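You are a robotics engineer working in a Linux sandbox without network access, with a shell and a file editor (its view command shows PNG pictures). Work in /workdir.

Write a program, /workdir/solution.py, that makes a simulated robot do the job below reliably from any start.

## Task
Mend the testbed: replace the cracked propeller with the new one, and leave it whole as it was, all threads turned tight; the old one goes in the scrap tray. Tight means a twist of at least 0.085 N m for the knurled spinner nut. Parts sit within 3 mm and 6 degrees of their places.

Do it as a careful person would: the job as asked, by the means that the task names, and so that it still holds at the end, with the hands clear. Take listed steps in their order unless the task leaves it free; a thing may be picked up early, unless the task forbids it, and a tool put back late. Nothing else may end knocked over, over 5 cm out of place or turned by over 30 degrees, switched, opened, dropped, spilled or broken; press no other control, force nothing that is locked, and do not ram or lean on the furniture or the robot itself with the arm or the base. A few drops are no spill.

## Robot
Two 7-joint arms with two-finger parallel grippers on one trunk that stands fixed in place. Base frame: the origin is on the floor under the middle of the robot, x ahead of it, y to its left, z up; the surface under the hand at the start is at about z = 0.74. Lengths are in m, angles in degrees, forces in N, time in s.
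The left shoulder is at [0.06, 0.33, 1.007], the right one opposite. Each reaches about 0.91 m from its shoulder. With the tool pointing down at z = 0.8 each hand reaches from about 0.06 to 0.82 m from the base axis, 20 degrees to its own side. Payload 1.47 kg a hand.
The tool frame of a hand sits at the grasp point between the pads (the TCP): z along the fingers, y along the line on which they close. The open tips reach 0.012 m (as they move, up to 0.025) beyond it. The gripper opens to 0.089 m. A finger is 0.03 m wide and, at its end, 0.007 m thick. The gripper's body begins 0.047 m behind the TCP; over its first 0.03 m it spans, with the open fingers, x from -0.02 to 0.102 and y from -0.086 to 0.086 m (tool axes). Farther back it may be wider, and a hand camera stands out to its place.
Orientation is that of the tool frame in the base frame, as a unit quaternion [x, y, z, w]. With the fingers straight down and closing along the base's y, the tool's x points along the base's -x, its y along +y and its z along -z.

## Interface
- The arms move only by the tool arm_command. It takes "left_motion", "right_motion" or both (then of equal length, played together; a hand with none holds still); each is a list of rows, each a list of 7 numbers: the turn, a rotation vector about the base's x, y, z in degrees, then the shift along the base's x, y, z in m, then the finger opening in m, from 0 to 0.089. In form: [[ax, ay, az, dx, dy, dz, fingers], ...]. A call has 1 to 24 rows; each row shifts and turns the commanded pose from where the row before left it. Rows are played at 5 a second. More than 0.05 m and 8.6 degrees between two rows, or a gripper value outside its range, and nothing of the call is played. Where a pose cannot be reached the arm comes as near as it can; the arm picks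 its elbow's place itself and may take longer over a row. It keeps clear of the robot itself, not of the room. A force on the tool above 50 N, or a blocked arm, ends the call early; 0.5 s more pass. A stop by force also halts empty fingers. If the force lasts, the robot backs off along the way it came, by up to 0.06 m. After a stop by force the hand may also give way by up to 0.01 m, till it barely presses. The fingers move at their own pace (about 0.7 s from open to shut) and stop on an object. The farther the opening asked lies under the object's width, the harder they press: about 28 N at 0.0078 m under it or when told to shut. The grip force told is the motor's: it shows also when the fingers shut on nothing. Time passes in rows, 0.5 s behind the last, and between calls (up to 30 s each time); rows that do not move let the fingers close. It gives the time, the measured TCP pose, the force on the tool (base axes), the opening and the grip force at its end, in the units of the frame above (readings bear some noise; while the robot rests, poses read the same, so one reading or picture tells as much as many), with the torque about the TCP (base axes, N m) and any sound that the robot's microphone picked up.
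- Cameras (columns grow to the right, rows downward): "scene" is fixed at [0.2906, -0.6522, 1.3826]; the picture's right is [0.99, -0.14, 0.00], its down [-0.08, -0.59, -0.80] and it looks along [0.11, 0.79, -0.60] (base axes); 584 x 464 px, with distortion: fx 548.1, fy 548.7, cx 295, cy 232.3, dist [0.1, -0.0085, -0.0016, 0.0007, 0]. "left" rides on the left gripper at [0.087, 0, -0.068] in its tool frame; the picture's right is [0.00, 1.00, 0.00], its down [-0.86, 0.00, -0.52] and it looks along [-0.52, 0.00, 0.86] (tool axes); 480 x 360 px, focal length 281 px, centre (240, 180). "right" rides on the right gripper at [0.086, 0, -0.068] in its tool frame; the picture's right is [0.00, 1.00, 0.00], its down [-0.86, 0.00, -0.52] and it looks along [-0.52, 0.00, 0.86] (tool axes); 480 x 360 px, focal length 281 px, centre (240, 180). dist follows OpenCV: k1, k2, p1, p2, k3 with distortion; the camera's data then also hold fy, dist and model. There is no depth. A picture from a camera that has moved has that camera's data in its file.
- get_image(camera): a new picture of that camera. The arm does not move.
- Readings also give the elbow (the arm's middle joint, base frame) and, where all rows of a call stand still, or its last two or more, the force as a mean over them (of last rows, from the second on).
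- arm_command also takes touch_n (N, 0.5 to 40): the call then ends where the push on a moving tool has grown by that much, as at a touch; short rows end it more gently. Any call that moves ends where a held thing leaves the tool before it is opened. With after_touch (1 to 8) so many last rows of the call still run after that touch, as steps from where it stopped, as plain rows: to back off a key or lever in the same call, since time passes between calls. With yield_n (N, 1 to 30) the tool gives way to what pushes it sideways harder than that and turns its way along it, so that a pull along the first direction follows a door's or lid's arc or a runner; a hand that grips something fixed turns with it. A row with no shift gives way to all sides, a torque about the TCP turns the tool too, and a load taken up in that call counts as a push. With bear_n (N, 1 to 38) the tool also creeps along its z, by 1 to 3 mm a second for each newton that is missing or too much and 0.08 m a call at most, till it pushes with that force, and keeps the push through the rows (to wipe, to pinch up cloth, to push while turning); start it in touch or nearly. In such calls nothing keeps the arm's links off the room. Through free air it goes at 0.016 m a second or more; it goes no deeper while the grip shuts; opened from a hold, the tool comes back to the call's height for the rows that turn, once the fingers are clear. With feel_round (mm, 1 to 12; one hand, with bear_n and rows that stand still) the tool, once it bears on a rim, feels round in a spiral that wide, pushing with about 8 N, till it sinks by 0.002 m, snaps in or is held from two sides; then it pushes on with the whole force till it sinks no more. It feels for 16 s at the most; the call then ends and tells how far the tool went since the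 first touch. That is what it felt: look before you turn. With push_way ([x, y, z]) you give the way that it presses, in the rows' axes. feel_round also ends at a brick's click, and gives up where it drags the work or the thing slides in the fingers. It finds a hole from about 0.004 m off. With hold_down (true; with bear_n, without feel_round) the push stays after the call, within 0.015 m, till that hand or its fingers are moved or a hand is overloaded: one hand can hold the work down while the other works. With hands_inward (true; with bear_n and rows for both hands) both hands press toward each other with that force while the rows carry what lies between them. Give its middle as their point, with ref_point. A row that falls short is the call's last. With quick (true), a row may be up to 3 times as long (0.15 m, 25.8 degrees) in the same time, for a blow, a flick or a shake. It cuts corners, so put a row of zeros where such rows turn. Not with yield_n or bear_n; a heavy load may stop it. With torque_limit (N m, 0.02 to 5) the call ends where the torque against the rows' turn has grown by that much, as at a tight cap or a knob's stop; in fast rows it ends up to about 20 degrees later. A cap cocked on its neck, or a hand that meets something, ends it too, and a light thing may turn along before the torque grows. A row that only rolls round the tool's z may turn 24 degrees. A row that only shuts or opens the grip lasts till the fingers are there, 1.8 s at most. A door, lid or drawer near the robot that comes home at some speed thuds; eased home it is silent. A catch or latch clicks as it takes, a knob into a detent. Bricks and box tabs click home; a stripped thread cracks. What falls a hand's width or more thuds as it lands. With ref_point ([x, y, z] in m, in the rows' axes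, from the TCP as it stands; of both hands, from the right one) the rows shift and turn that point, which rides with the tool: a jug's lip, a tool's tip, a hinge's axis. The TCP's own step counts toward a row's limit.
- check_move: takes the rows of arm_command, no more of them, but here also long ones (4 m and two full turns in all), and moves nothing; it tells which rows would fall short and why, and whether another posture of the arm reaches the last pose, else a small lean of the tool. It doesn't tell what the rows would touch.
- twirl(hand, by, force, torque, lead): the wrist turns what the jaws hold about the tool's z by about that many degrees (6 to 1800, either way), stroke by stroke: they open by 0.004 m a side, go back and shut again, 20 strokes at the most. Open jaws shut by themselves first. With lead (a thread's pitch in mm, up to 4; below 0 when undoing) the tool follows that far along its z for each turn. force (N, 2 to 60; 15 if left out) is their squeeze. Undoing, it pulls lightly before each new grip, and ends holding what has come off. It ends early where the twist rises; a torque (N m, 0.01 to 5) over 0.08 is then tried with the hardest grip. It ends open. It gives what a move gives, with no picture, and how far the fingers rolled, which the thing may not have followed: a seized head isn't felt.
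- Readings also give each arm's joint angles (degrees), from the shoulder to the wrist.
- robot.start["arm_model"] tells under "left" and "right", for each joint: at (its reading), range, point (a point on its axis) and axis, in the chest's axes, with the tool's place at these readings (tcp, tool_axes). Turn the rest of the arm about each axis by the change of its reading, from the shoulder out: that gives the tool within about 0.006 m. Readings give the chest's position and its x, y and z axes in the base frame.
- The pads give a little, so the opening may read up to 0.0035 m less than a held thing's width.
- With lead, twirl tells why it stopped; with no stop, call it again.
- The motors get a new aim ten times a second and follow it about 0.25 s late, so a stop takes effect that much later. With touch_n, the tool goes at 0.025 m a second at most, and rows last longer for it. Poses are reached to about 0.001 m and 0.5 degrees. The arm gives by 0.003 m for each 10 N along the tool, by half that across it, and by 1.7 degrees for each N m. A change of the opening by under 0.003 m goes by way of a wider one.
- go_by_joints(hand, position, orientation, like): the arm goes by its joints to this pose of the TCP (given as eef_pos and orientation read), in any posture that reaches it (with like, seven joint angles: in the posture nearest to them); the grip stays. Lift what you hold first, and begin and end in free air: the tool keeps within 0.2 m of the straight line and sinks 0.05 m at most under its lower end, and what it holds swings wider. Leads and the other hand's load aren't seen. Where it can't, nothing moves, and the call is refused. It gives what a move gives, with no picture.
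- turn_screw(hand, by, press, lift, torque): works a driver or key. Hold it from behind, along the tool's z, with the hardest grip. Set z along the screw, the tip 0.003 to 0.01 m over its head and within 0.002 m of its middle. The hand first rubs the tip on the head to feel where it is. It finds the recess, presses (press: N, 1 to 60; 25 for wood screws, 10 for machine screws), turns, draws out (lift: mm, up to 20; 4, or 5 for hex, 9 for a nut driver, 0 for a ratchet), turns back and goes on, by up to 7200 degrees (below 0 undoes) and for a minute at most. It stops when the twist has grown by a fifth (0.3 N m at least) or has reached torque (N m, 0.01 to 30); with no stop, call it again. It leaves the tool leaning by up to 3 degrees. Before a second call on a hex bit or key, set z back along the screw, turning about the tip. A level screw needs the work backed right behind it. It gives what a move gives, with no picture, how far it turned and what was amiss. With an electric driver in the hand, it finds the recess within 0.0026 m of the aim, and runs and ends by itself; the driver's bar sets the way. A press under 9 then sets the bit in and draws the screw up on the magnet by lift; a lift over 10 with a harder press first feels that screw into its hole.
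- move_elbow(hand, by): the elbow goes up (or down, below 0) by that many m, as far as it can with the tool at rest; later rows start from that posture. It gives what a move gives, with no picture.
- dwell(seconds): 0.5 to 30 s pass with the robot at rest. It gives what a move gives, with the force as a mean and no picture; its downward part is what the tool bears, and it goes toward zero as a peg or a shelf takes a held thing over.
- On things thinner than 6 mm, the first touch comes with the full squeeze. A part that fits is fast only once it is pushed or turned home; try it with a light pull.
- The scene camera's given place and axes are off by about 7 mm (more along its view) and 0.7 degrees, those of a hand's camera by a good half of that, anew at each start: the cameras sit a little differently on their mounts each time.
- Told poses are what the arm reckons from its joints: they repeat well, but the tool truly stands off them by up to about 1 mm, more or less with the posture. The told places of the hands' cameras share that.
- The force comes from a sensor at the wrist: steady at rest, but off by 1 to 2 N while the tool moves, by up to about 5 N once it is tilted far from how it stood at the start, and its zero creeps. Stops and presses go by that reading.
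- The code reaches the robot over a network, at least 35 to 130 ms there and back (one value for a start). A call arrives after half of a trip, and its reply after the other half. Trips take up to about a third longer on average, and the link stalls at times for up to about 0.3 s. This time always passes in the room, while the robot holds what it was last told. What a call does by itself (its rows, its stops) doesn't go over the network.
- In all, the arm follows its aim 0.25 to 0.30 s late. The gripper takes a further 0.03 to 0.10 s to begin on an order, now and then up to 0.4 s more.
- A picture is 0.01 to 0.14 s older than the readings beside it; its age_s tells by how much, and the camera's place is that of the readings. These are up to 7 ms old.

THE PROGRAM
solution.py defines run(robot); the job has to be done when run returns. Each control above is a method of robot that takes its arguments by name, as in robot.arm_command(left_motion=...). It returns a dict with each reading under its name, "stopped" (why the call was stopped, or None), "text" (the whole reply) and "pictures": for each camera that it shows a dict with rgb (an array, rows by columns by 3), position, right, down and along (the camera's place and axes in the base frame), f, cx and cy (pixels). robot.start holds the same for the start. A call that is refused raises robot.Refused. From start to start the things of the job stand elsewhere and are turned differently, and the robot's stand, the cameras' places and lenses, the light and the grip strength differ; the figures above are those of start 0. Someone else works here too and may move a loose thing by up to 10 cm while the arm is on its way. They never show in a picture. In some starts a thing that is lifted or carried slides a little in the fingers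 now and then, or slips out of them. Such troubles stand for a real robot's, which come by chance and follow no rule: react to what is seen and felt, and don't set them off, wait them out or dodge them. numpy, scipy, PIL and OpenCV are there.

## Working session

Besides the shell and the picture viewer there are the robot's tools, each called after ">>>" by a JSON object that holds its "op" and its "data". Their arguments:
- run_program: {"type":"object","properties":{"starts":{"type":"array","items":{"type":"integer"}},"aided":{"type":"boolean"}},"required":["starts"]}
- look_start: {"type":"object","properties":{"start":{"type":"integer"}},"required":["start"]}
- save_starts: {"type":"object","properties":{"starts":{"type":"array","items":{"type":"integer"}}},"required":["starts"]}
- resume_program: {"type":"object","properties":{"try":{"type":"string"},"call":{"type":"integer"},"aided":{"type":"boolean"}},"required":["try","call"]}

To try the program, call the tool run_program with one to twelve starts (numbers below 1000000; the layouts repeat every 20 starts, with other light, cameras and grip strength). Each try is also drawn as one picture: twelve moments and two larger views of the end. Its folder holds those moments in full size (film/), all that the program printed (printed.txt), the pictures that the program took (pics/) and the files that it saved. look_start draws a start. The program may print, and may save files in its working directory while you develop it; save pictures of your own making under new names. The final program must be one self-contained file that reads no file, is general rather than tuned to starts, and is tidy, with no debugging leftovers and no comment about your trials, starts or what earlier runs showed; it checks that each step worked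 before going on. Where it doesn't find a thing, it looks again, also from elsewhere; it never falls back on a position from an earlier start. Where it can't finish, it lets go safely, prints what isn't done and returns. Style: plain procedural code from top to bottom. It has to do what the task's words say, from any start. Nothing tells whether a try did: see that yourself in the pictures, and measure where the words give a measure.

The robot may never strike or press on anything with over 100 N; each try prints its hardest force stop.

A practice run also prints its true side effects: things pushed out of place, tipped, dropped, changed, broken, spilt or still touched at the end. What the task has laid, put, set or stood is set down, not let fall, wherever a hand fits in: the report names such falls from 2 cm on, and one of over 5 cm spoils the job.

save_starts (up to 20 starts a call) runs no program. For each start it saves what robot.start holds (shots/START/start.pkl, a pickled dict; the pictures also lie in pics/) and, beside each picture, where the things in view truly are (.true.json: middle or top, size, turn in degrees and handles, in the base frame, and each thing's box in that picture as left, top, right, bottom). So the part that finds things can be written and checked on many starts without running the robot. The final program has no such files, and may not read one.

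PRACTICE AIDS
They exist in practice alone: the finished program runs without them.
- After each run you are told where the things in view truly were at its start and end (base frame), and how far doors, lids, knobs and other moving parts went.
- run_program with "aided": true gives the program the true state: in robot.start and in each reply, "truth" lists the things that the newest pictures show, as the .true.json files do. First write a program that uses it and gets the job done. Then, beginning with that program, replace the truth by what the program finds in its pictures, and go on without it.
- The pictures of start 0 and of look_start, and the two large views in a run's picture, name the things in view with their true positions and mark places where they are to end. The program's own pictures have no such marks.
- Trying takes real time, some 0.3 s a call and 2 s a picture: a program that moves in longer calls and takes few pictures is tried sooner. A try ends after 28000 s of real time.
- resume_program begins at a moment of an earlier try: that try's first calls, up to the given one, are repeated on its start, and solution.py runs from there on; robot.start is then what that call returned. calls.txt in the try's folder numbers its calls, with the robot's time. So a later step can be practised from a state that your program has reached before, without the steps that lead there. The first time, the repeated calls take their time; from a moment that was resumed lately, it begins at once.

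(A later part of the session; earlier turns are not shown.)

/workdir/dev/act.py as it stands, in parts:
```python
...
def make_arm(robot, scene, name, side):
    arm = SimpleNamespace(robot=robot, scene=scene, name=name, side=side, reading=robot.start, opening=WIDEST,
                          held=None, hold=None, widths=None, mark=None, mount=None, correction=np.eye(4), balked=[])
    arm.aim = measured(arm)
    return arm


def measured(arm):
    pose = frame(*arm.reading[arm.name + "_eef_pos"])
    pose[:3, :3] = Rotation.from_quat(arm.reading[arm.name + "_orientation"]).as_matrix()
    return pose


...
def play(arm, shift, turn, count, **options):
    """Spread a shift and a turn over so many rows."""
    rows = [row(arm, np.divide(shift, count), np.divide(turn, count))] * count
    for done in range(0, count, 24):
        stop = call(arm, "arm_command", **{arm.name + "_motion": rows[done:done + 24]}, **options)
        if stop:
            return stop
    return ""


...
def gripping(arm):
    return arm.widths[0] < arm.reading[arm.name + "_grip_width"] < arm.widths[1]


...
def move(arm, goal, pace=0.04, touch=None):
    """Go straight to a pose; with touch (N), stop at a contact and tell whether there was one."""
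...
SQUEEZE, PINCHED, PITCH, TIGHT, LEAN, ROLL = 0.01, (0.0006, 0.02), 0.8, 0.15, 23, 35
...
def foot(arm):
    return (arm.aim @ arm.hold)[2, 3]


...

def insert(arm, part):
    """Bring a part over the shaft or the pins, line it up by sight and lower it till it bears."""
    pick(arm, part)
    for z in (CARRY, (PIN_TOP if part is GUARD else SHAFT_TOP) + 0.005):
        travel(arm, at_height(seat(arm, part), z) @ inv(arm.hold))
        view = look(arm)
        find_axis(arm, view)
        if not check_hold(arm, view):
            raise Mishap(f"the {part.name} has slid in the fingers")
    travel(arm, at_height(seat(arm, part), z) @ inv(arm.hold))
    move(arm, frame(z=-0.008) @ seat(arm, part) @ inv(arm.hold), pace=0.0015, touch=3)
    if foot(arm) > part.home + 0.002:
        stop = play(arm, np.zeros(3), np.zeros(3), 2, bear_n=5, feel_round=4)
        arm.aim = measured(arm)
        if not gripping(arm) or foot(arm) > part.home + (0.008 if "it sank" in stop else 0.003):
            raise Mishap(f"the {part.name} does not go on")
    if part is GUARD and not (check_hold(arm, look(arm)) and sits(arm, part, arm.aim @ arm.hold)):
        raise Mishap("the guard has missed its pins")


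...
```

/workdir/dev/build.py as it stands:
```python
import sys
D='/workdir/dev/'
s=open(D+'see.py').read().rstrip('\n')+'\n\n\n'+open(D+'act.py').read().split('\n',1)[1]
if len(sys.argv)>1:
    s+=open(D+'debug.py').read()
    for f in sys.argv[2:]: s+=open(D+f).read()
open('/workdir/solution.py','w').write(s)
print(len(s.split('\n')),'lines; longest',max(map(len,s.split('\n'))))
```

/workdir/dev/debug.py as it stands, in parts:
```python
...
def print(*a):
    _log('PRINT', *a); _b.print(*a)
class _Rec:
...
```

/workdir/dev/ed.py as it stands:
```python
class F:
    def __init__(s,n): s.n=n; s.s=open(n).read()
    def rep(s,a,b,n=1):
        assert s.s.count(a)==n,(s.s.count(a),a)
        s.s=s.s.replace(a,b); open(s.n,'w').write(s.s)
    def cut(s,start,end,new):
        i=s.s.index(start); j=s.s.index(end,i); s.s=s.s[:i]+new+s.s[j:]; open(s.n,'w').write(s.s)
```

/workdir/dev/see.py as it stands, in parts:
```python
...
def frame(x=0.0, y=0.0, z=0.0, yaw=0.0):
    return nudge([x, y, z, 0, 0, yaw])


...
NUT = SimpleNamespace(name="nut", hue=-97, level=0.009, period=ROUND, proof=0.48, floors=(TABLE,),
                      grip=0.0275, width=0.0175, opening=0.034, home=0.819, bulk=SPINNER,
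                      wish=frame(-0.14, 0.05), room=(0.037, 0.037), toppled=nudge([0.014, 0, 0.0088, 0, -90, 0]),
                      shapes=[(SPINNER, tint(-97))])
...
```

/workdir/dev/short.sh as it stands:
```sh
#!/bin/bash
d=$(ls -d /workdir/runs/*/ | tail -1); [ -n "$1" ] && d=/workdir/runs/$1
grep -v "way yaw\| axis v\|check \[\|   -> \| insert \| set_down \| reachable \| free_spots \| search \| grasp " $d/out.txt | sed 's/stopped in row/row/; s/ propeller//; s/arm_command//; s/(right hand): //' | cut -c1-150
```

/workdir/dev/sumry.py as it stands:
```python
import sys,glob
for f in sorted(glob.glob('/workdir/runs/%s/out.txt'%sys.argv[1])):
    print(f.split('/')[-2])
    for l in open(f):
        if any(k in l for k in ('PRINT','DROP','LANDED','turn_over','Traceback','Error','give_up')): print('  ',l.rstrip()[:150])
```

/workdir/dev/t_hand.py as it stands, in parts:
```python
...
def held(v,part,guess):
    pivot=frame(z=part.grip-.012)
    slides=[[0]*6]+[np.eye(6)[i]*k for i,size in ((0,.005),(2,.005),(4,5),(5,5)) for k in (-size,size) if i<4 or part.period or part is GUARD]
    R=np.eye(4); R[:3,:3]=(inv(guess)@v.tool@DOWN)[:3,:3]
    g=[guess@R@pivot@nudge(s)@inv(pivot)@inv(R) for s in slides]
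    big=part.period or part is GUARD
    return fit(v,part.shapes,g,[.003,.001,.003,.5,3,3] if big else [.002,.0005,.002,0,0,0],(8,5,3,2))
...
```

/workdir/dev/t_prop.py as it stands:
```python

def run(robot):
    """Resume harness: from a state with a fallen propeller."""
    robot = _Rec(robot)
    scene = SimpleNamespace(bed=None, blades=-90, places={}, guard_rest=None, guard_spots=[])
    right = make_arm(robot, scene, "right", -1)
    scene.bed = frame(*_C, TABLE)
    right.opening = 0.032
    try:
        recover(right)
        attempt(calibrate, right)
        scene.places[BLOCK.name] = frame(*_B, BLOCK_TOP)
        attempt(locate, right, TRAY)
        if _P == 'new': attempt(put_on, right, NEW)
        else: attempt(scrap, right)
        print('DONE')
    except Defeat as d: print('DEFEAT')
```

>>> {"op": "run_program", "data": {"starts": [0,7,2,13,19,10], "aided": true}}

```text
start 0: the program ran to its end; ended at 1245 s after 541 calls; force stops 0; side effects: none; picture: runs/034_start0/film.png
truly, at the start (base frame, m): new propeller middle [0.355, -0.116, 0.756], turned -57.0 degrees; thick washer middle [0.463, 0.1, 0.815], turned -90.0 degrees; wire guard middle [0.463, 0.1, 0.833], turned -90.0 degrees; knurled spinner nut middle [0.463, 0.1, 0.83], turned -90.0 degrees; cracked propeller middle [0.463, 0.1, 0.806], turned -90.0 degrees; scrap top [0.498, -0.13, 0.744], turned -90.0 degrees; propeller block middle [0.355, -0.116, 0.748], turned -57.0 degrees; scrap tray middle [0.498, -0.13, 0.751], turned -90.0 degrees; motor carton middle [0.388, -0.34, 0.75], turned -84.0 degrees
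truly, at the end (base frame, m): new propeller middle [0.463, 0.1, 0.806], turned -90.0 degrees; thick washer middle [0.463, 0.101, 0.815], turned -51.0 degrees; wire guard middle [0.463, 0.1, 0.833], turned -90.0 degrees; knurled spinner nut middle [0.463, 0.1, 0.83], turned 71.0 degrees; cracked propeller middle [0.485, -0.129, 0.752], turned -90.0 degrees; scrap top [0.492, -0.126, 0.744], turned -89.0 degrees; teal mailer left front ear middle [0.321, -0.529, 0.741], turned to -0.0 degrees (shut 90.0, open 0.0); teal mailer left wall top middle [0.399, -0.482, 0.741], turned to -0.0 degrees (shut 90.0, open 0.0); teal mailer left inner wall middle [0.399, -0.449, 0.741], turned to -0.0 degrees (shut 90.0, open 0.0); teal mailer left outer wall middle [0.399, -0.516, 0.741], turned to -0.0 degrees (shut 90.0, open 0.0); teal mailer front wall middle [0.32, -0.63, 0.741], turned to 0.0 degrees (shut 90.0, open 0.0); teal mailer middle [0.399, -0.63, 0.741], turned -90.0 degrees; teal mailer left back ear middle [0.477, -0.529, 0.741], turned to 0.0 degrees (shut 90.0, open 0.0); red plug middle [0.47, 0.582, 0.746], turned -180.0 degrees; yellow plug middle [0.525, 0.52, 0.746], turned -180.0 degrees; teal mailer back wall middle [0.478, -0.63, 0.741], turned to -0.0 degrees (shut 90.0, open 0.0)
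truly, parts that move: teal mailer left wall top turns from 90 (shut) to 0 (open) degrees: -0 at the start, -0 to -0 on the way, -0 at the end; teal mailer left inner wall turns from 90 (shut) to 0 (open) degrees: -0 at the start, -0 to -0 on the way, -0 at the end; teal mailer left outer wall turns from 90 (shut) to 0 (open) degrees: -0 at the start, -0 to -0 on the way, -0 at the end; teal mailer left back ear turns from 90 (shut) to 0 (open) degrees: 0 at the start, 0 to 0 on the way, 0 at the end; teal mailer left lid wing turns from 90 (shut) to 0 (open) degrees: 0 at the start, 0 to 0 on the way, 0 at the end; teal mailer left front ear turns from 90 (shut) to 0 (open) degrees: -0 at the start, -0 to -0 on the way, -0 at the end; teal mailer front wall turns from 90 (shut) to 0 (open) degrees: 0 at the start, 0 to 0 on the way, 0 at the end; teal mailer back wall turns from 90 (shut) to 0 (open) degrees: -0 at the start, -0 to -0 on the way, -0 at the end
Mishap: the cracked propeller has slipped out
Mishap: the fingers do not get down to the cracked propeller
Mishap: the fingers do not get down to the cracked propeller
Mishap: the fingers do not get down to the cracked propeller
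Mishap: the fingers do not get down to the cracked propeller
Mishap: the cracked propeller has slipped out
Mishap: the cracked propeller did not come to rest
Mishap: the cracked propeller has slipped out
Mishap: the new propeller has slipped out
Mishap: the new propeller has slipped out
Mishap: the nut does not go on
Mishap: the nut has slid in the fingers
Mishap: the nut has slid in the fingers
The testbed is mended.

start 7: the program ran to its end; ended at 835 s after 336 calls; force stops 0; side effects: none; picture: runs/034_start7/film.png
truly, at the start (base frame, m): new propeller middle [0.257, -0.208, 0.756], turned -98.0 degrees; thick washer middle [0.413, 0.0, 0.815], turned -90.0 degrees; wire guard middle [0.413, 0.0, 0.833], turned -90.0 degrees; knurled spinner nut middle [0.413, 0.0, 0.83], turned -90.0 degrees; cracked propeller middle [0.413, 0.0, 0.806], turned -90.0 degrees; scrap top [0.404, -0.219, 0.744], turned -99.0 degrees; scrap tray middle [0.404, -0.219, 0.751], turned -99.0 degrees; propeller block middle [0.257, -0.208, 0.748], turned -98.0 degrees
truly, at the end (base frame, m): new propeller middle [0.413, 0.0, 0.806], turned -91.0 degrees; thick washer middle [0.413, 0.0, 0.815], turned -90.0 degrees; wire guard middle [0.413, 0.0, 0.833], turned -90.0 degrees; knurled spinner nut middle [0.413, 0.0, 0.83], turned 97.0 degrees; cracked propeller middle [0.404, -0.218, 0.748], turned -99.0 degrees; scrap top [0.404, -0.219, 0.744], turned -99.0 degrees; motor carton middle [0.338, -0.44, 0.75], turned -84.0 degrees; teal mailer left inner wall middle [0.349, -0.549, 0.741], turned to -0.0 degrees (shut 90.0, open 0.0); teal mailer left wall top middle [0.349, -0.582, 0.741], turned to -0.0 degrees (shut 90.0, open 0.0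); teal mailer left front ear middle [0.271, -0.629, 0.741], turned to -0.0 degrees (shut 90.0, open 0.0); teal mailer left outer wall middle [0.349, -0.616, 0.741], turned to -0.0 degrees (shut 90.0, open 0.0); teal mailer left back ear middle [0.426, -0.629, 0.741], turned to 0.0 degrees (shut 90.0, open 0.0); teal mailer front wall middle [0.269, -0.73, 0.741], turned to 0.0 degrees (shut 90.0, open 0.0); teal mailer middle [0.349, -0.73, 0.741], turned -90.0 degrees; propeller block middle [0.256, -0.209, 0.748], turned -96.0 degrees; teal mailer left lid wing middle [0.506, -0.636, 0.741], turned to 0.0 degrees (shut 90.0, open 0.0)
truly, parts that move: teal mailer left inner wall turns from 90 (shut) to 0 (open) degrees: -0 at the start, -0 to -0 on the way, -0 at the end; teal mailer left wall top turns from 90 (shut) to 0 (open) degrees: -0 at the start, -0 to -0 on the way, -0 at the end; teal mailer left front ear turns from 90 (shut) to 0 (open) degrees: -0 at the start, -0 to -0 on the way, -0 at the end; teal mailer left outer wall turns from 90 (shut) to 0 (open) degrees: -0 at the start, -0 to -0 on the way, -0 at the end; teal mailer left back ear turns from 90 (shut) to 0 (open) degrees: 0 at the start, 0 to 0 on the way, 0 at the end; teal mailer front wall turns from 90 (shut) to 0 (open) degrees: 0 at the start, 0 to 0 on the way, 0 at the end; teal mailer left lid wing turns from 90 (shut) to 0 (open) degrees: 0 at the start, 0 to 0 on the way, 0 at the end
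Mishap: the new propeller has slipped out
Mishap: the new propeller has slipped out
Mishap: the new propeller has slipped out
The testbed is mended.

start 2: the program ran to its end; ended at 769 s after 294 calls; force stops 0; side effects: none; picture: runs/034_start2/film.png
truly, at the start (base frame, m): new propeller middle [0.396, -0.163, 0.756], turned -106.0 degrees; thick washer middle [0.463, 0.05, 0.815], turned -90.0 degrees; wire guard middle [0.463, 0.05, 0.833], turned -90.0 degrees; knurled spinner nut middle [0.463, 0.05, 0.83], turned -90.0 degrees; cracked propeller middle [0.463, 0.05, 0.806], turned -90.0 degrees; scrap top [0.498, -0.18, 0.744], turned -90.0 degrees; propeller block middle [0.396, -0.163, 0.748], turned -106.0 degrees; scrap tray middle [0.498, -0.18, 0.751], turned -90.0 degrees; motor carton middle [0.388, -0.39, 0.75], turned -84.0 degrees
truly, at the end (base frame, m): new propeller middle [0.463, 0.05, 0.806], turned -91.0 degrees; thick washer middle [0.463, 0.05, 0.815], turned -90.0 degrees; wire guard middle [0.463, 0.05, 0.833], turned -90.0 degrees; knurled spinner nut middle [0.463, 0.05, 0.83], turned 112.0 degrees; cracked propeller middle [0.5, -0.181, 0.748], turned 91.0 degrees; scrap top [0.498, -0.18, 0.744], turned -90.0 degrees; teal mailer left front ear middle [0.321, -0.579, 0.741], turned to -0.0 degrees (shut 90.0, open 0.0); motor carton middle [0.388, -0.39, 0.75], turned -84.0 degrees; teal mailer left inner wall middle [0.399, -0.499, 0.741], turned to -0.0 degrees (shut 90.0, open 0.0); teal mailer left wall top middle [0.399, -0.532, 0.741], turned to -0.0 degrees (shut 90.0, open 0.0); teal mailer left outer wall middle [0.399, -0.566, 0.741], turned to -0.0 degrees (shut 90.0, open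 0.0); teal mailer front wall middle [0.319, -0.68, 0.741], turned to 0.0 degrees (shut 90.0, open 0.0); teal mailer left back ear middle [0.476, -0.579, 0.741], turned to 0.0 degrees (shut 90.0, open 0.0); teal mailer middle [0.399, -0.68, 0.741], turned -90.0 degrees; teal mailer back wall middle [0.478, -0.68, 0.741], turned to -0.0 degrees (shut 90.0, open 0.0); teal mailer left lid wing middle [0.556, -0.586, 0.741], turned to 0.0 degrees (shut 90.0, open 0.0)
truly, parts that move: teal mailer left inner wall turns from 90 (shut) to 0 (open) degrees: -0 at the start, -0 to -0 on the way, -0 at the end; teal mailer left wall top turns from 90 (shut) to 0 (open) degrees: -0 at the start, -0 to -0 on the way, -0 at the end; teal mailer left outer wall turns from 90 (shut) to 0 (open) degrees: -0 at the start, -0 to -0 on the way, -0 at the end; teal mailer left back ear turns from 90 (shut) to 0 (open) degrees: 0 at the start, 0 to 0 on the way, 0 at the end; teal mailer left lid wing turns from 90 (shut) to 0 (open) degrees: 0 at the start, 0 to 0 on the way, 0 at the end; teal mailer left front ear turns from 90 (shut) to 0 (open) degrees: -0 at the start, -0 to -0 on the way, -0 at the end; teal mailer front wall turns from 90 (shut) to 0 (open) degrees: 0 at the start, 0 to 0 on the way, 0 at the end; teal mailer back wall turns from 90 (shut) to 0 (open) degrees: -0 at the start, -0 to -0 on the way, -0 at the end
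Mishap: the cracked propeller has slipped out
The testbed is mended.

start 13: the program ran to its end; ended at 994 s after 429 calls; force stops 0; side effects: none; picture: runs/034_start13/film.png
truly, at the start (base frame, m): new propeller middle [0.266, -0.04, 0.756], turned -118.0 degrees; thick washer middle [0.413, 0.15, 0.815], turned -90.0 degrees; wire guard middle [0.413, 0.15, 0.833], turned -90.0 degrees; knurled spinner nut middle [0.413, 0.15, 0.83], turned -90.0 degrees; cracked propeller middle [0.413, 0.15, 0.806], turned -90.0 degrees; scrap top [0.448, -0.08, 0.744], turned -90.0 degrees; testbed leaflet middle [0.679, 0.169, 0.873], turned -86.0 degrees; yellow plug middle [0.475, 0.57, 0.746], turned 180.0 degrees; scrap tray middle [0.448, -0.08, 0.751], turned -90.0 degrees; propeller block middle [0.266, -0.04, 0.748], turned -118.0 degrees; blue plug middle [0.365, 0.587, 0.746], turned 180.0 degrees; red plug middle [0.42, 0.632, 0.746], turned 180.0 degrees; green plug middle [0.31, 0.62, 0.746], turned 180.0 degrees; motor carton middle [0.338, -0.29, 0.75], turned -84.0 degrees
truly, at the end (base frame, m): new propeller middle [0.413, 0.15, 0.806], turned -90.0 degrees; thick washer middle [0.413, 0.15, 0.815], turned -90.0 degrees; wire guard middle [0.413, 0.15, 0.833], turned -90.0 degrees; knurled spinner nut middle [0.413, 0.15, 0.83], turned 112.0 degrees; teal mailer left front ear middle [0.271, -0.479, 0.741], turned to -0.0 degrees (shut 90.0, open 0.0); teal mailer left outer wall middle [0.349, -0.466, 0.741], turned to -0.0 degrees (shut 90.0, open 0.0); teal mailer left wall top middle [0.349, -0.432, 0.741], turned to -0.0 degrees (shut 90.0, open 0.0); teal mailer front wall middle [0.269, -0.58, 0.741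], turned to 0.0 degrees (shut 90.0, open 0.0); teal mailer left inner wall middle [0.349, -0.399, 0.741], turned to -0.0 degrees (shut 90.0, open 0.0); teal mailer middle [0.349, -0.58, 0.741], turned -90.0 degrees; teal mailer left back ear middle [0.426, -0.479, 0.741], turned to 0.0 degrees (shut 90.0, open 0.0); teal mailer back wall middle [0.428, -0.58, 0.741], turned to -0.0 degrees (shut 90.0, open 0.0); teal mailer right front ear middle [0.271, -0.681, 0.741], turned to -0.0 degrees (shut 90.0, open 0.0); teal mailer right outer wall middle [0.349, -0.694, 0.741], turned to -0.0 degrees (shut 90.0, open 0.0); teal mailer lid middle [0.506, -0.58, 0.741], turned to -0.0 degrees (shut 90.0, open 0.0); teal mailer right back ear middle [0.426, -0.681, 0.741], turned to 0.0 degrees (shut 90.0, open 0.0)
truly, parts that move: teal mailer left wall top turns from 90 (shut) to 0 (open) degrees: -0 at the start, -0 to -0 on the way, -0 at the end; teal mailer left inner wall turns from 90 (shut) to 0 (open) degrees: -0 at the start, -0 to -0 on the way, -0 at the end; teal mailer left lid wing turns from 90 (shut) to 0 (open) degrees: 0 at the start, 0 to 0 on the way, 0 at the end; teal mailer left outer wall turns from 90 (shut) to 0 (open) degrees: -0 at the start, -0 to -0 on the way, -0 at the end; teal mailer left front ear turns from 90 (shut) to 0 (open) degrees: -0 at the start, -0 to -0 on the way, -0 at the end; teal mailer front wall turns from 90 (shut) to 0 (open) degrees: 0 at the start, 0 to 0 on the way, 0 at the end; teal mailer left back ear turns from 90 (shut) to 0 (open) degrees: 0 at the start, 0 to 0 on the way, 0 at the end; teal mailer back wall turns from 90 (shut) to 0 (open) degrees: -0 at the start, -0 to -0 on the way, -0 at the end
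Mishap: the cracked propeller has slipped out
Mishap: the new propeller has slipped out
Mishap: the new propeller has slipped out
Mishap: the new propeller has slipped out
The testbed is mended.

start 19: the program ran to its end; ended at 792 s after 376 calls; force stops 0; side effects: ts new on the floor; picture: runs/034_start19/film.png
truly, at the start (base frame, m): new propeller middle [0.344, -0.111, 0.756], turned -107.0 degrees; thick washer middle [0.463, 0.1, 0.815], turned -90.0 degrees; wire guard middle [0.463, 0.1, 0.833], turned -90.0 degrees; knurled spinner nut middle [0.463, 0.1, 0.83], turned -90.0 degrees; cracked propeller middle [0.463, 0.1, 0.806], turned -90.0 degrees; scrap top [0.466, -0.133, 0.744], turned 110.0 degrees; propeller block middle [0.344, -0.111, 0.748], turned -107.0 degrees; scrap tray middle [0.466, -0.133, 0.751], turned 110.0 degrees; motor carton middle [0.388, -0.34, 0.75], turned -84.0 degrees
truly, at the end (base frame, m): thick washer middle [0.315, 0.099, 0.744], turned -90.0 degrees; wire guard middle [0.481, 0.314, 0.781], turned -90.0 degrees; knurled spinner nut middle [0.321, 0.148, 0.751], turned 112.0 degrees; teal mailer left front ear middle [0.321, -0.529, 0.741], turned to -0.0 degrees (shut 90.0, open 0.0); green plug middle [0.36, 0.57, 0.746], turned 180.0 degrees; teal mailer left wall top middle [0.399, -0.482, 0.741], turned to -0.0 degrees (shut 90.0, open 0.0); teal mailer left inner wall middle [0.399, -0.449, 0.741], turned to -0.0 degrees (shut 90.0, open 0.0); teal mailer left outer wall middle [0.399, -0.516, 0.741], turned to -0.0 degrees (shut 90.0, open 0.0); blue plug middle [0.415, 0.537, 0.746], turned 180.0 degrees; teal mailer front wall middle [0.319, -0.63, 0.741], turned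 to 0.0 degrees (shut 90.0, open 0.0); teal mailer middle [0.399, -0.63, 0.741], turned -90.0 degrees; teal mailer left back ear middle [0.476, -0.529, 0.741], turned to 0.0 degrees (shut 90.0, open 0.0); red plug middle [0.47, 0.582, 0.746], turned 180.0 degrees; yellow plug middle [0.525, 0.52, 0.746], turned 180.0 degrees; teal mailer back wall middle [0.478, -0.63, 0.741], turned to -0.0 degrees (shut 90.0, open 0.0); teal mailer right front ear middle [0.321, -0.731, 0.741], turned to -0.0 degrees (shut 90.0, open 0.0)
truly, parts that move: teal mailer left inner wall turns from 90 (shut) to 0 (open) degrees: -0 at the start, -0 to -0 on the way, -0 at the end; teal mailer left lid wing turns from 90 (shut) to 0 (open) degrees: 0 at the start, 0 to 0 on the way, 0 at the end; teal mailer left wall top turns from 90 (shut) to 0 (open) degrees: -0 at the start, -0 to -0 on the way, -0 at the end; teal mailer left outer wall turns from 90 (shut) to 0 (open) degrees: -0 at the start, -0 to -0 on the way, -0 at the end; teal mailer left front ear turns from 90 (shut) to 0 (open) degrees: -0 at the start, -0 to -0 on the way, -0 at the end; teal mailer front wall turns from 90 (shut) to 0 (open) degrees: 0 at the start, 0 to 0 on the way, 0 at the end; teal mailer left back ear turns from 90 (shut) to 0 (open) degrees: 0 at the start, 0 to 0 on the way, 0 at the end; teal mailer back wall turns from 90 (shut) to 0 (open) degrees: -0 at the start, -0 to -0 on the way, -0 at the end
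Mishap: the cracked propeller has slipped out
Mishap: the new propeller has slipped out
Mishap: the fingers do not get down to the new propeller
Mishap: the new propeller has slipped out
Mishap: the new propeller was not found
Mishap: the new propeller was not found
Mishap: the new propeller was not found
Mishap: the new propeller was not found
Mishap: the new propeller was not found
Mishap: the new propeller was not found
Mishap: the new propeller was not found
Stopped: a step failed again and again. Not done: fit the new propeller, the washer and the nut; fit the guard.

start 10: the program ran to its end; ended at 919 s after 363 calls; force stops 0; side effects: none; picture: runs/034_start10/film.png
truly, at the start (base frame, m): new propeller middle [0.312, -0.153, 0.756], turned -102.0 degrees; thick washer middle [0.413, 0.1, 0.815], turned -90.0 degrees; wire guard middle [0.413, 0.1, 0.833], turned -90.0 degrees; knurled spinner nut middle [0.413, 0.1, 0.83], turned -90.0 degrees; cracked propeller middle [0.413, 0.1, 0.806], turned -90.0 degrees; scrap top [0.425, -0.119, 0.744], turned -80.0 degrees; scrap tray middle [0.425, -0.119, 0.751], turned -80.0 degrees; propeller block middle [0.312, -0.153, 0.748], turned -102.0 degrees; motor carton middle [0.338, -0.34, 0.75], turned -84.0 degrees
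truly, at the end (base frame, m): new propeller middle [0.413, 0.101, 0.806], turned -90.0 degrees; thick washer middle [0.413, 0.1, 0.815], turned -91.0 degrees; wire guard middle [0.412, 0.1, 0.833], turned -90.0 degrees; knurled spinner nut middle [0.413, 0.1, 0.83], turned 104.0 degrees; cracked propeller middle [0.425, -0.118, 0.748], turned -80.0 degrees; scrap top [0.425, -0.119, 0.744], turned -80.0 degrees; teal mailer left front ear middle [0.271, -0.529, 0.741], turned to -0.0 degrees (shut 90.0, open 0.0); teal mailer left wall top middle [0.349, -0.482, 0.741], turned to -0.0 degrees (shut 90.0, open 0.0); teal mailer left inner wall middle [0.349, -0.449, 0.741], turned to -0.0 degrees (shut 90.0, open 0.0); teal mailer left outer wall middle [0.349, -0.516, 0.741], turned to -0.0 degrees (shut 90.0, open 0.0); green plug middle [0.31, 0.57, 0.746], turned -180.0 degrees; blue plug middle [0.365, 0.537, 0.746], turned -180.0 degrees; motor carton middle [0.338, -0.34, 0.75], turned -84.0 degrees; teal mailer front wall middle [0.27, -0.63, 0.741], turned to 0.0 degrees (shut 90.0, open 0.0); teal mailer left back ear middle [0.427, -0.529, 0.741], turned to 0.0 degrees (shut 90.0, open 0.0); teal mailer middle [0.349, -0.63, 0.741], turned -90.0 degrees
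truly, parts that move: teal mailer left inner wall turns from 90 (shut) to 0 (open) degrees: -0 at the start, -0 to -0 on the way, -0 at the end; teal mailer left lid wing turns from 90 (shut) to 0 (open) degrees: 0 at the start, 0 to 0 on the way, 0 at the end; teal mailer left wall top turns from 90 (shut) to 0 (open) degrees: -0 at the start, -0 to -0 on the way, -0 at the end; teal mailer left front ear turns from 90 (shut) to 0 (open) degrees: -0 at the start, -0 to -0 on the way, -0 at the end; teal mailer left outer wall turns from 90 (shut) to 0 (open) degrees: -0 at the start, -0 to -0 on the way, -0 at the end; teal mailer front wall turns from 90 (shut) to 0 (open) degrees: 0 at the start, 0 to 0 on the way, 0 at the end; teal mailer left back ear turns from 90 (shut) to 0 (open) degrees: 0 at the start, 0 to 0 on the way, 0 at the end
Mishap: the new propeller has slipped out
Mishap: the new propeller has slipped out
Mishap: the new propeller has slipped out
Mishap: the nut does not go on
The testbed is mended.
```

```bash
cd /workdir/dev; python3 sumry.py '034*' | grep -v "slipped out"
```

```text
034_start0
    371.4 DROP cracked propeller at [  7.9 -44.8 109.2]
    383.9 LANDED cracked propeller [47.2 -7.9 17. ] yaw -116.0 tilt 19
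    402.6 PRINT Mishap: the fingers do not get down to the cracked propeller
    418.4 PRINT Mishap: the fingers do not get down to the cracked propeller
    434.1 PRINT Mishap: the fingers do not get down to the cracked propeller
    449.7 PRINT Mishap: the fingers do not get down to the cracked propeller
    476.0 DROP cracked propeller at [  32.5 -214.5  139.4]
    487.9 LANDED cracked propeller [  29.2 -207.9    8. ] yaw -114.0 tilt 180
    526.6 PRINT Mishap: the cracked propeller did not come to rest
    713.1 DROP new propeller at [-107.9 -216.8   70. ]
    726.1 LANDED new propeller [-106.8 -216.9   16. ] yaw -55.0 tilt 0
    753.6 DROP new propeller at [  5.6   9.3 102.7]
    766.4 LANDED new propeller [-53.8 -14.9  14. ] yaw -43.0 tilt 0
    901.9 PRINT Mishap: the nut does not go on
    936.1 PRINT Mishap: the nut has slid in the fingers
    975.8 PRINT Mishap: the nut has slid in the fingers
   1245.2 PRINT The testbed is mended.
034_start10
    415.4 DROP new propeller at [  0.8  -0.6 102.4]
    427.5 LANDED new propeller [-80.4 -13.5  14. ] yaw -24.0 tilt 0
    450.1 DROP new propeller at [-80.8 -13.  103.3]
    463.1 LANDED new propeller [-85.4  16.5  14. ] yaw -67.0 tilt 0
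    483.9 DROP new propeller at [-84.9  16.9 103.4]
    501.3 LANDED new propeller [-72.4  22.5  14. ] yaw -69.0 tilt 0
    629.6 PRINT Mishap: the nut does not go on
    919.1 PRINT The testbed is mended.
034_start13
    363.8 DROP cracked propeller at [  22.6 -133.2  123.1]
    375.6 LANDED cracked propeller [  17.9 -113.7   22. ] yaw -89.0 tilt 21
    458.0 DROP new propeller at [-14.4 -18.4 103.3]
    470.5 LANDED new propeller [-52.1 -19.7  14. ] yaw -79.0 tilt 0
    492.5 DROP new propeller at [-72.3 -68.7 141.4]
    503.0 LANDED new propeller [-20.1 -48.7  14. ] yaw -75.0 tilt 0
    526.3 DROP new propeller at [-17.1 -49.5  88.3]
    542.1 LANDED new propeller [-44.1 -62.7  14. ] yaw -29.0 tilt 180
    994.4 PRINT The testbed is mended.
034_start19
    364.2 DROP cracked propeller at [  -6.1 -160.5  126.6]
    375.4 LANDED cracked propeller [  -3.2 -150.    20. ] yaw -79.0 tilt 150
    468.3 DROP new propeller at [-21.9 -40.1 103.2]
    480.4 LANDED new propeller [-32.2 -55.   14. ] yaw -96.0 tilt 0
    495.9 PRINT Mishap: the fingers do not get down to the new propeller
    533.2 DROP new propeller at [-183.5 -199.9  170.8]
    570.6 PRINT Mishap: the new propeller was not found
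    606.8 PRINT Mishap: the new propeller was not found
    641.3 PRINT Mishap: the new propeller was not found
    676.9 PRINT Mishap: the new propeller was not found
    713.4 PRINT Mishap: the new propeller was not found
    748.8 PRINT Mishap: the new propeller was not found
    784.5 PRINT Mishap: the new propeller was not found
    784.5 PRINT Stopped: a step failed again and again. Not done: fit the new propeller, the washer and the nut; fit the guard.
    784.5 #374 give_up left
    786.6 #375 give_up right
034_start2
    369.2 DROP cracked propeller at [  19.9 -111.8  119.5]
    381.2 LANDED cracked propeller [   7.  -101.4   19. ] yaw -52.0 tilt 23
    768.5 PRINT The testbed is mended.
034_start7
    404.9 DROP new propeller at [-154.9 -208.7   80.9]
    418.1 LANDED new propeller [-156.9 -209.4   16. ] yaw -95.0 tilt 0
    443.1 DROP new propeller at [-142.3 -191.5  102.6]
    455.3 LANDED new propeller [-174.9 -275.4    4. ] yaw -73.0 tilt 0
    478.2 DROP new propeller at [-174.4 -276.4   81.1]
    491.8 LANDED new propeller [-166.9 -274.4    4. ] yaw -76.0 tilt 0
    834.5 PRINT The testbed is mended.
```

```bash
cd /workdir/runs; for r in 034_start0 034_start10; do awk '/insert left nut/{f=1} /insert left guard/{f=0} f' $r/out.txt | grep -v " axis \| insert \| grasp \| screw_on" | sed 's/arm_command//; s/the left tool went since the first touch/went/; s/stopped in row/row/; s/(left hand)//' | cut -c1-190; echo; done
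```

```text
 863.8    find v400 nut (0.3227 0.1492 0.7400 y90.0 t0.0) err [0.7 0.2 0. ] y-0.0 q 0.91 0.1s
 868.5    hand v404 nut d [-0.   0.   0.7] [-0. -0.  0.] q 0.64 (0.3224 0.1491 0.7399 y89.9 t0.1) err [ 0.4  0.1 -0.1] y-0.1
 878.0    hand v410 nut d [ 0.   0.  -0.3] [ 0. -0. -0.] q 0.25 (0.4627 0.1003 0.8433 y89.9 t0.1) err [-0.2  0.3 -0.7] y-0.1
 881.5    hand v414 nut d [-0.   0.  -0.8] [ 0.  0. -0.] q 0.24 (0.4635 0.1003 0.8317 y89.9 t0.1) err [ 0.5  0.3 -0.3] y-0.1
 884.6    #416  [0.463, 0.1003, 0.8509] w 0.0168 F [0.0, 0.1, 0.4] ['row 7 : touch'] 
 901.9    #417  [0.4629, 0.1005, 0.85] w 0.0168 F [-5.0, 8.8, 7.0] ['went: [0.0001, 0.0002, -0.0008]'] 
 901.9 PRINT Mishap: the nut does not go on
 901.9 #417 recover left
 906.1    #419  [0.4628, 0.1004, 0.85] w 0.0168 F [0.1, -0.1, 0.5] ['row 5 : touch'] 
 909.2    find v423 nut (0.4629 0.1006 0.8248 y90.0 t0.0) err [-0.1  0.6  0.8] y-0.0 q 0.60 0.0s
 913.9    hand v427 nut d [ 0.  -0.   0.8] [-0.  0.  0.] q 0.35 (0.4631 0.1002 0.8241 y89.7 t0.2) err [0.1 0.2 0.1] y-0.3
 924.4    #429 twirl [0.4628, 0.1004, 0.8576] w 0.0168 F [0.2, 0.1, 0.2] ['fingers rolled: -220.0', 'strokes: 2', 'stopped: it has come off its thread and is still held'] [37, 7, -7, 128, 1,
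 932.5    hand v435 nut d [ 0.  -0.  -1.2] [-0.  0.  0.] q 0.22 (0.4634 0.1006 0.8436 y90.4 t0.4) err [ 0.4 -0.5 -0.4] y0.4
 936.1    hand v439 nut d [ 0.   0.  -1.7] [ 0. -0. -0.] q 0.19 (0.4634 0.1009 0.8324 y89.8 t0.3) err [ 0.3 -0.2  0.4] y-0.2
 936.1 PRINT Mishap: the nut has slid in the fingers
 936.1 #439 recover left
 942.2 #441 free_spots left nut
 947.6    -> [-141.   49.] 923 [-179.  -19.] [-139.   81.]
 947.6 #445 set_down left 
 958.0    #450  [0.3213, 0.1493, 0.7659] w 0.0168 F [0.2, 0.1, 0.4] ['row 11 : touch'] 
 961.3    find v454 nut (0.3215 0.1499 0.7400 y90.0 t0.0) err [-0.5  0.9  0. ] y-0.0 q 0.85 0.1s
 966.1    hand v458 nut d [0.  0.  0.2] [ 0. -0.  0.] q 0.61 (0.3214 0.1491 0.7400 y90.3 t0.1) err [-0.5  0.1  0. ] y0.3
 975.8    hand v464 nut d [0.  0.  4.3] [-0.  0. -0.] q 0.19 (0.4634 0.0999 0.8389 y89.8 t0.2) err [ 0.4 -0.1 -0.1] y-0.2 TRUE t4
 975.8 PRINT Mishap: the nut has slid in the fingers
 975.8 #464 recover left
 982.0 #466 free_spots left nut
 987.9    -> [-141.   49.] 923 [-181.  -19.] [-139.   75.]
 987.9 #470 set_down left 
 997.4    #475  [0.3224, 0.1492, 0.772] w 0.0172 F [0.3, 0.0, 0.3] ['row 7 : touch'] 
1000.6    find v479 nut (0.3228 0.1498 0.7400 y90.0 t0.0) err [-0.2  0.8  0. ] y-0.0 q 0.86 0.1s
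1005.4    hand v483 nut d [0.  0.  1.1] [0. 0. 0.] q 0.63 (0.3226 0.1505 0.7388 y89.7 t0.2) err [-0.4  1.5 -1.2] y-0.3
1015.0    hand v489 nut d [ 0.  -0.   1.3] [ 0. -0. -0.] q 0.28 (0.4632 0.1012 0.8414 y89.7 t0.2) err [ 0.2  1.2 -1.6] y-0.3
1018.6    hand v493 nut d [0.  0.  0.8] [ 0. -0. -0.] q 0.23 (0.4634 0.1001 0.8299 y90.2 t0.2) err [ 0.4  1.1 -1.1] y0.2
1021.8    #495  [0.463, 0.1007, 0.8515] w 0.0168 F [0.1, 0.1, 0.8] ['row 7 : touch'] 
1033.1    #496  [0.4633, 0.1027, 0.8514] w 0.0168 F [-0.5, -0.1, 1.3] ['went: [0.0003, 0.0022, -0.0002]', 'row 2 : it sank and bears again, or is held from two sides; the commanded pose is n
1059.8    #497 twirl [0.4628, 0.1001, 0.851] w 0.026 F [0.2, 0.2, 0.5] ['fingers rolled: 360.0', 'strokes: 4'] [19, 8, 11, 128, -3, 44, -59]
1061.9    find v500 nut (0.4633 0.1002 0.8242 y90.0 t0.0) err [0.3 0.2 1.2] y-0.0 q 0.65 0.0s
1125.5    #503 twirl [0.463, 0.1, 0.8468] w 0.026 F [-0.1, -0.2, 0.5] ['fingers rolled: 1000.0', 'strokes: 7'] [4, 9, 26, 128, -6, 43, -156]
1191.3    #505 twirl [0.463, 0.1002, 0.8462] w 0.026 F [-0.3, -0.6, 0.6] ['fingers rolled: 830.0', 'strokes: 7', 'stopped: the twist at the wrist rose to the torque asked for'] [11, 9, 19, 1
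1193.5    find v508 nut (0.4634 0.1004 0.8190 y90.0 t0.0) err [0.4 0.4 0. ] y-0.0 q 0.72 0.0s
1197.4    find v512 new propeller (0.4625 0.0998 0.8023 y89.9 t1.0) err [-0.4 -0.1  0.8] y-0.1 q 0.71 1.9s

 592.5    find v274 nut (0.2707 0.1490 0.7400 y90.1 t0.0) err [-0.3 -0.   0. ] y0.1 q 0.83 0.1s
 597.0    hand v278 nut d [ 0.  -0.   0.1] [ 0.  0. -0.] q 0.54 (0.2712 0.1485 0.7401 y90.3 t0.2) err [ 0.3 -0.5  0.1] y0.3
 606.2    hand v284 nut d [0.  0.  0.5] [ 0. -0.  0.] q 0.25 (0.4113 0.1011 0.8423 y89.8 t0.5) err [-0.7  0.1 -0.7] y-0.2
 609.5    hand v288 nut d [ 0.  -0.  -0.2] [ 0. -0. -0.] q 0.23 (0.4120 0.1008 0.8310 y90.3 t0.3) err [-0.9 -0.2 -0. ] y0.3
 612.4    #290  [0.4125, 0.1002, 0.8519] w 0.0168 F [0.1, -0.2, 0.7] ['row 7 : touch'] 
 629.6    #291  [0.413, 0.0994, 0.8513] w 0.0168 F [-10.6, -3.4, 6.3] ['went: [0.0004, -0.0006, -0.0003]'] 
 629.6 PRINT Mishap: the nut does not go on
 629.6 #291 recover left
 633.3    #293  [0.4129, 0.0994, 0.8513] w 0.0168 F [-0.2, -1.1, 0.8] ['row 3 : touch'] 
 636.2    find v297 nut (0.4122 0.1005 0.8240 y90.1 t0.0) err [-0.8  0.5 -0. ] y0.1 q 0.72 0.0s
 640.8    hand v301 nut d [0.  0.  0.9] [-0.  0.  0.] q 0.39 (0.4119 0.1007 0.8234 y89.9 t0.2) err [-1.1  0.7 -0.6] y-0.1
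 681.8    #303 twirl [0.4124, 0.1002, 0.8581] w 0.0176 F [-0.4, 0.0, 0.5] ['fingers rolled: -451.0', 'strokes: 6', 'stopped: it has come off its thread and is still held'] [22, 0, 11, 136, 0
 689.5    hand v309 nut d [0.  0.  1.4] [-0. -0. -0.] q 0.28 (0.4120 0.1002 0.8412 y90.2 t0.3) err [-1.1  0.1 -0.8] y0.2
 692.8    hand v313 nut d [ 0.  -0.   1.2] [-0. -0. -0.] q 0.29 (0.4115 0.1008 0.8297 y90.2 t0.3) err [-0.5  0.7 -0.3] y0.2
 695.6    #315  [0.4124, 0.1009, 0.8526] w 0.0172 F [-0.1, -0.5, 0.5] ['row 6 : touch'] 
 702.6    #316  [0.4124, 0.1009, 0.8523] w 0.0172 F [-0.1, -0.3, 0.5] ['went: [-0.0001, 0.0, -0.0003]', 'row 2 : it sank and bears again, or is held from two sides; the commanded pose is now
 736.1    #317 twirl [0.4124, 0.1004, 0.8516] w 0.0272 F [-0.3, -0.5, 1.0] ['fingers rolled: 360.0', 'strokes: 4'] [21, 1, 12, 137, -1, 42, -58]
 738.0    find v320 nut (0.4122 0.1007 0.8228 y90.1 t0.0) err [-0.8  0.7 -0.2] y0.1 q 0.70 0.0s
 810.7    #323 twirl [0.413, 0.0999, 0.8464] w 0.026 F [0.0, -0.8, 0.7] ['fingers rolled: 1170.0', 'strokes: 8'] [15, 2, 18, 137, -1, 41, -146]
 865.4    #325 twirl [0.4123, 0.1, 0.8473] w 0.026 F [-0.1, -0.4, 0.8] ['fingers rolled: 635.0', 'strokes: 6', 'stopped: the twist at the wrist rose to the torque asked for'] [16, 1, 17, 138
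 871.7    find v330 nut (0.4118 0.1006 0.8190 y90.1 t0.0) err [-1.2  0.6  0. ] y0.1 q 0.53 0.0s
 875.4    find v334 new propeller (0.4120 0.1004 0.8021 y90.0 t0.8) err [-1.  -0.5  0.6] y0.0 q 0.72 2.0s
```

```bash
cd /workdir/dev; cat > t_pull.py <<'E'

def run(robot):
    robot = _Rec(robot)
    scene = SimpleNamespace(bed=None, blades=-90, places={}, guard_rest=None, guard_spots=[])
    arm = make_arm(robot, scene, "left", 1)
    arm.opening = NUT.width - SQUEEZE
    def pull(tag):
        arm.aim = start = measured(arm)
        r = move(arm, frame(z=0.005) @ arm.aim, pace=0.001, touch=3)
        print(tag, 'caught', r, start[2, 3], measured(arm)[2, 3], arm.reading['left_ft_force'])
        if not r: move(arm, frame(z=-0.012) @ arm.aim, pace=0.0015, touch=3)
        return r
    if pull('touch'): return
    play(arm, np.zeros(3), np.zeros(3), 6, bear_n=5)
    if pull('bear'): return
    play(arm, np.zeros(3), [0, 0, -45], 6, bear_n=5)
    if pull('turn45'): return
    play(arm, np.zeros(3), [0, 0, -45], 6, bear_n=5)
    if pull('turn90'): return
E
python3 build.py debug t_pull.py
```

```text
1166 lines; longest 309
```

>>> {"op": "resume_program", "data": {"try": "034_start10", "call": 290}}

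```text
start 10: the program ran to its end; ended at 613 s after 1 calls; force stops 0; side effects: ts nut is still touched; picture: runs/035_start10/film.png
truly, at the start (base frame, m): new propeller middle [0.312, -0.153, 0.756], turned -102.0 degrees; thick washer middle [0.413, 0.1, 0.815], turned -90.0 degrees; wire guard middle [0.413, 0.1, 0.833], turned -90.0 degrees; knurled spinner nut middle [0.413, 0.1, 0.83], turned -90.0 degrees; cracked propeller middle [0.413, 0.1, 0.806], turned -90.0 degrees; scrap top [0.425, -0.119, 0.744], turned -80.0 degrees; scrap tray middle [0.425, -0.119, 0.751], turned -80.0 degrees; propeller block middle [0.312, -0.153, 0.748], turned -102.0 degrees; motor carton middle [0.338, -0.34, 0.75], turned -84.0 degrees
truly, at the end (base frame, m): new propeller middle [0.413, 0.101, 0.806], turned -90.0 degrees; thick washer middle [0.413, 0.1, 0.815], turned -91.0 degrees; wire guard middle [0.432, 0.317, 0.781], turned -90.0 degrees; knurled spinner nut middle [0.413, 0.1, 0.835], turned 112.0 degrees; cracked propeller middle [0.425, -0.118, 0.748], turned -80.0 degrees; scrap top [0.425, -0.119, 0.744], turned -80.0 degrees; scrap tray middle [0.425, -0.119, 0.751], turned -80.0 degrees; testbed leaflet middle [0.677, 0.16, 0.873], turned -98.0 degrees; propeller block middle [0.312, -0.153, 0.748], turned -102.0 degrees; teal mailer left front ear middle [0.271, -0.529, 0.741], turned to -0.0 degrees (shut 90.0, open 0.0); teal mailer left wall top middle [0.349, -0.482, 0.741], turned to -0.0 degrees (shut 90.0, open 0.0); teal mailer left inner wall middle [0.349, -0.449, 0.741], turned to -0.0 degrees (shut 90.0, open 0.0); teal mailer left outer wall middle [0.349, -0.516, 0.741], turned to -0.0 degrees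 (shut 90.0, open 0.0); motor carton middle [0.338, -0.34, 0.75], turned -84.0 degrees; teal mailer front wall middle [0.27, -0.63, 0.741], turned to 0.0 degrees (shut 90.0, open 0.0); teal mailer left back ear middle [0.427, -0.529, 0.741], turned to 0.0 degrees (shut 90.0, open 0.0)
truly, parts that move: teal mailer left inner wall turns from 90 (shut) to 0 (open) degrees: -0 at the start, -0 to -0 on the way, -0 at the end; teal mailer left lid wing turns from 90 (shut) to 0 (open) degrees: 0 at the start, 0 to 0 on the way, 0 at the end; teal mailer left front ear turns from 90 (shut) to 0 (open) degrees: -0 at the start, -0 to -0 on the way, -0 at the end; teal mailer left wall top turns from 90 (shut) to 0 (open) degrees: -0 at the start, -0 to -0 on the way, -0 at the end; teal mailer left outer wall turns from 90 (shut) to 0 (open) degrees: -0 at the start, -0 to -0 on the way, -0 at the end; teal mailer front wall turns from 90 (shut) to 0 (open) degrees: 0 at the start, 0 to 0 on the way, 0 at the end; teal mailer left back ear turns from 90 (shut) to 0 (open) degrees: 0 at the start, 0 to 0 on the way, 0 at the end
touch caught True 0.8519 0.8519 [0.3, -0.4, 0.6]
```

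```bash
cd /workdir/dev; python3 - <<'E'
from ed import F
a=F('act.py')
a.rep('''def insert(arm, part):''','''def taken(arm, slack):
    """Whether the held part is down on its seat; of the nut, whether its thread withstands a light pull."""
    if arm.held is NUT:
        return move(arm, frame(z=0.004) @ arm.aim, pace=0.001, touch=3)
    return gripping(arm) and foot(arm) < arm.held.home + slack


def insert(arm, part):''')
a.rep("    if foot(arm) > part.home + 0.002:\n","    if not taken(arm, 0.002):\n")
a.rep('''        if not gripping(arm) or foot(arm) > part.home + (0.008 if "it sank" in stop else 0.003):''','''        if not taken(arm, 0.008 if "it sank" in stop else 0.003):''')
E
python3 build.py debug; cat > /workdir/dev/verdict.py <<'E'
import sys,glob,pickle
for d in sorted(glob.glob('/workdir/runs/%s'%sys.argv[1])):
    L=open(d+'/out.txt').read().split('\n')
    print(d.split('/')[-1], L[-2][:60], '|', [l.split('Mishap: the ')[1][:34] for l in L if 'Mishap: the' in l], 'feel',sum('first touch' in l for l in L),'search',sum(' search ' in l for l in L),'miss',sum(' miss ' in l for l in L))
E
```

```text
1154 lines; longest 309
```

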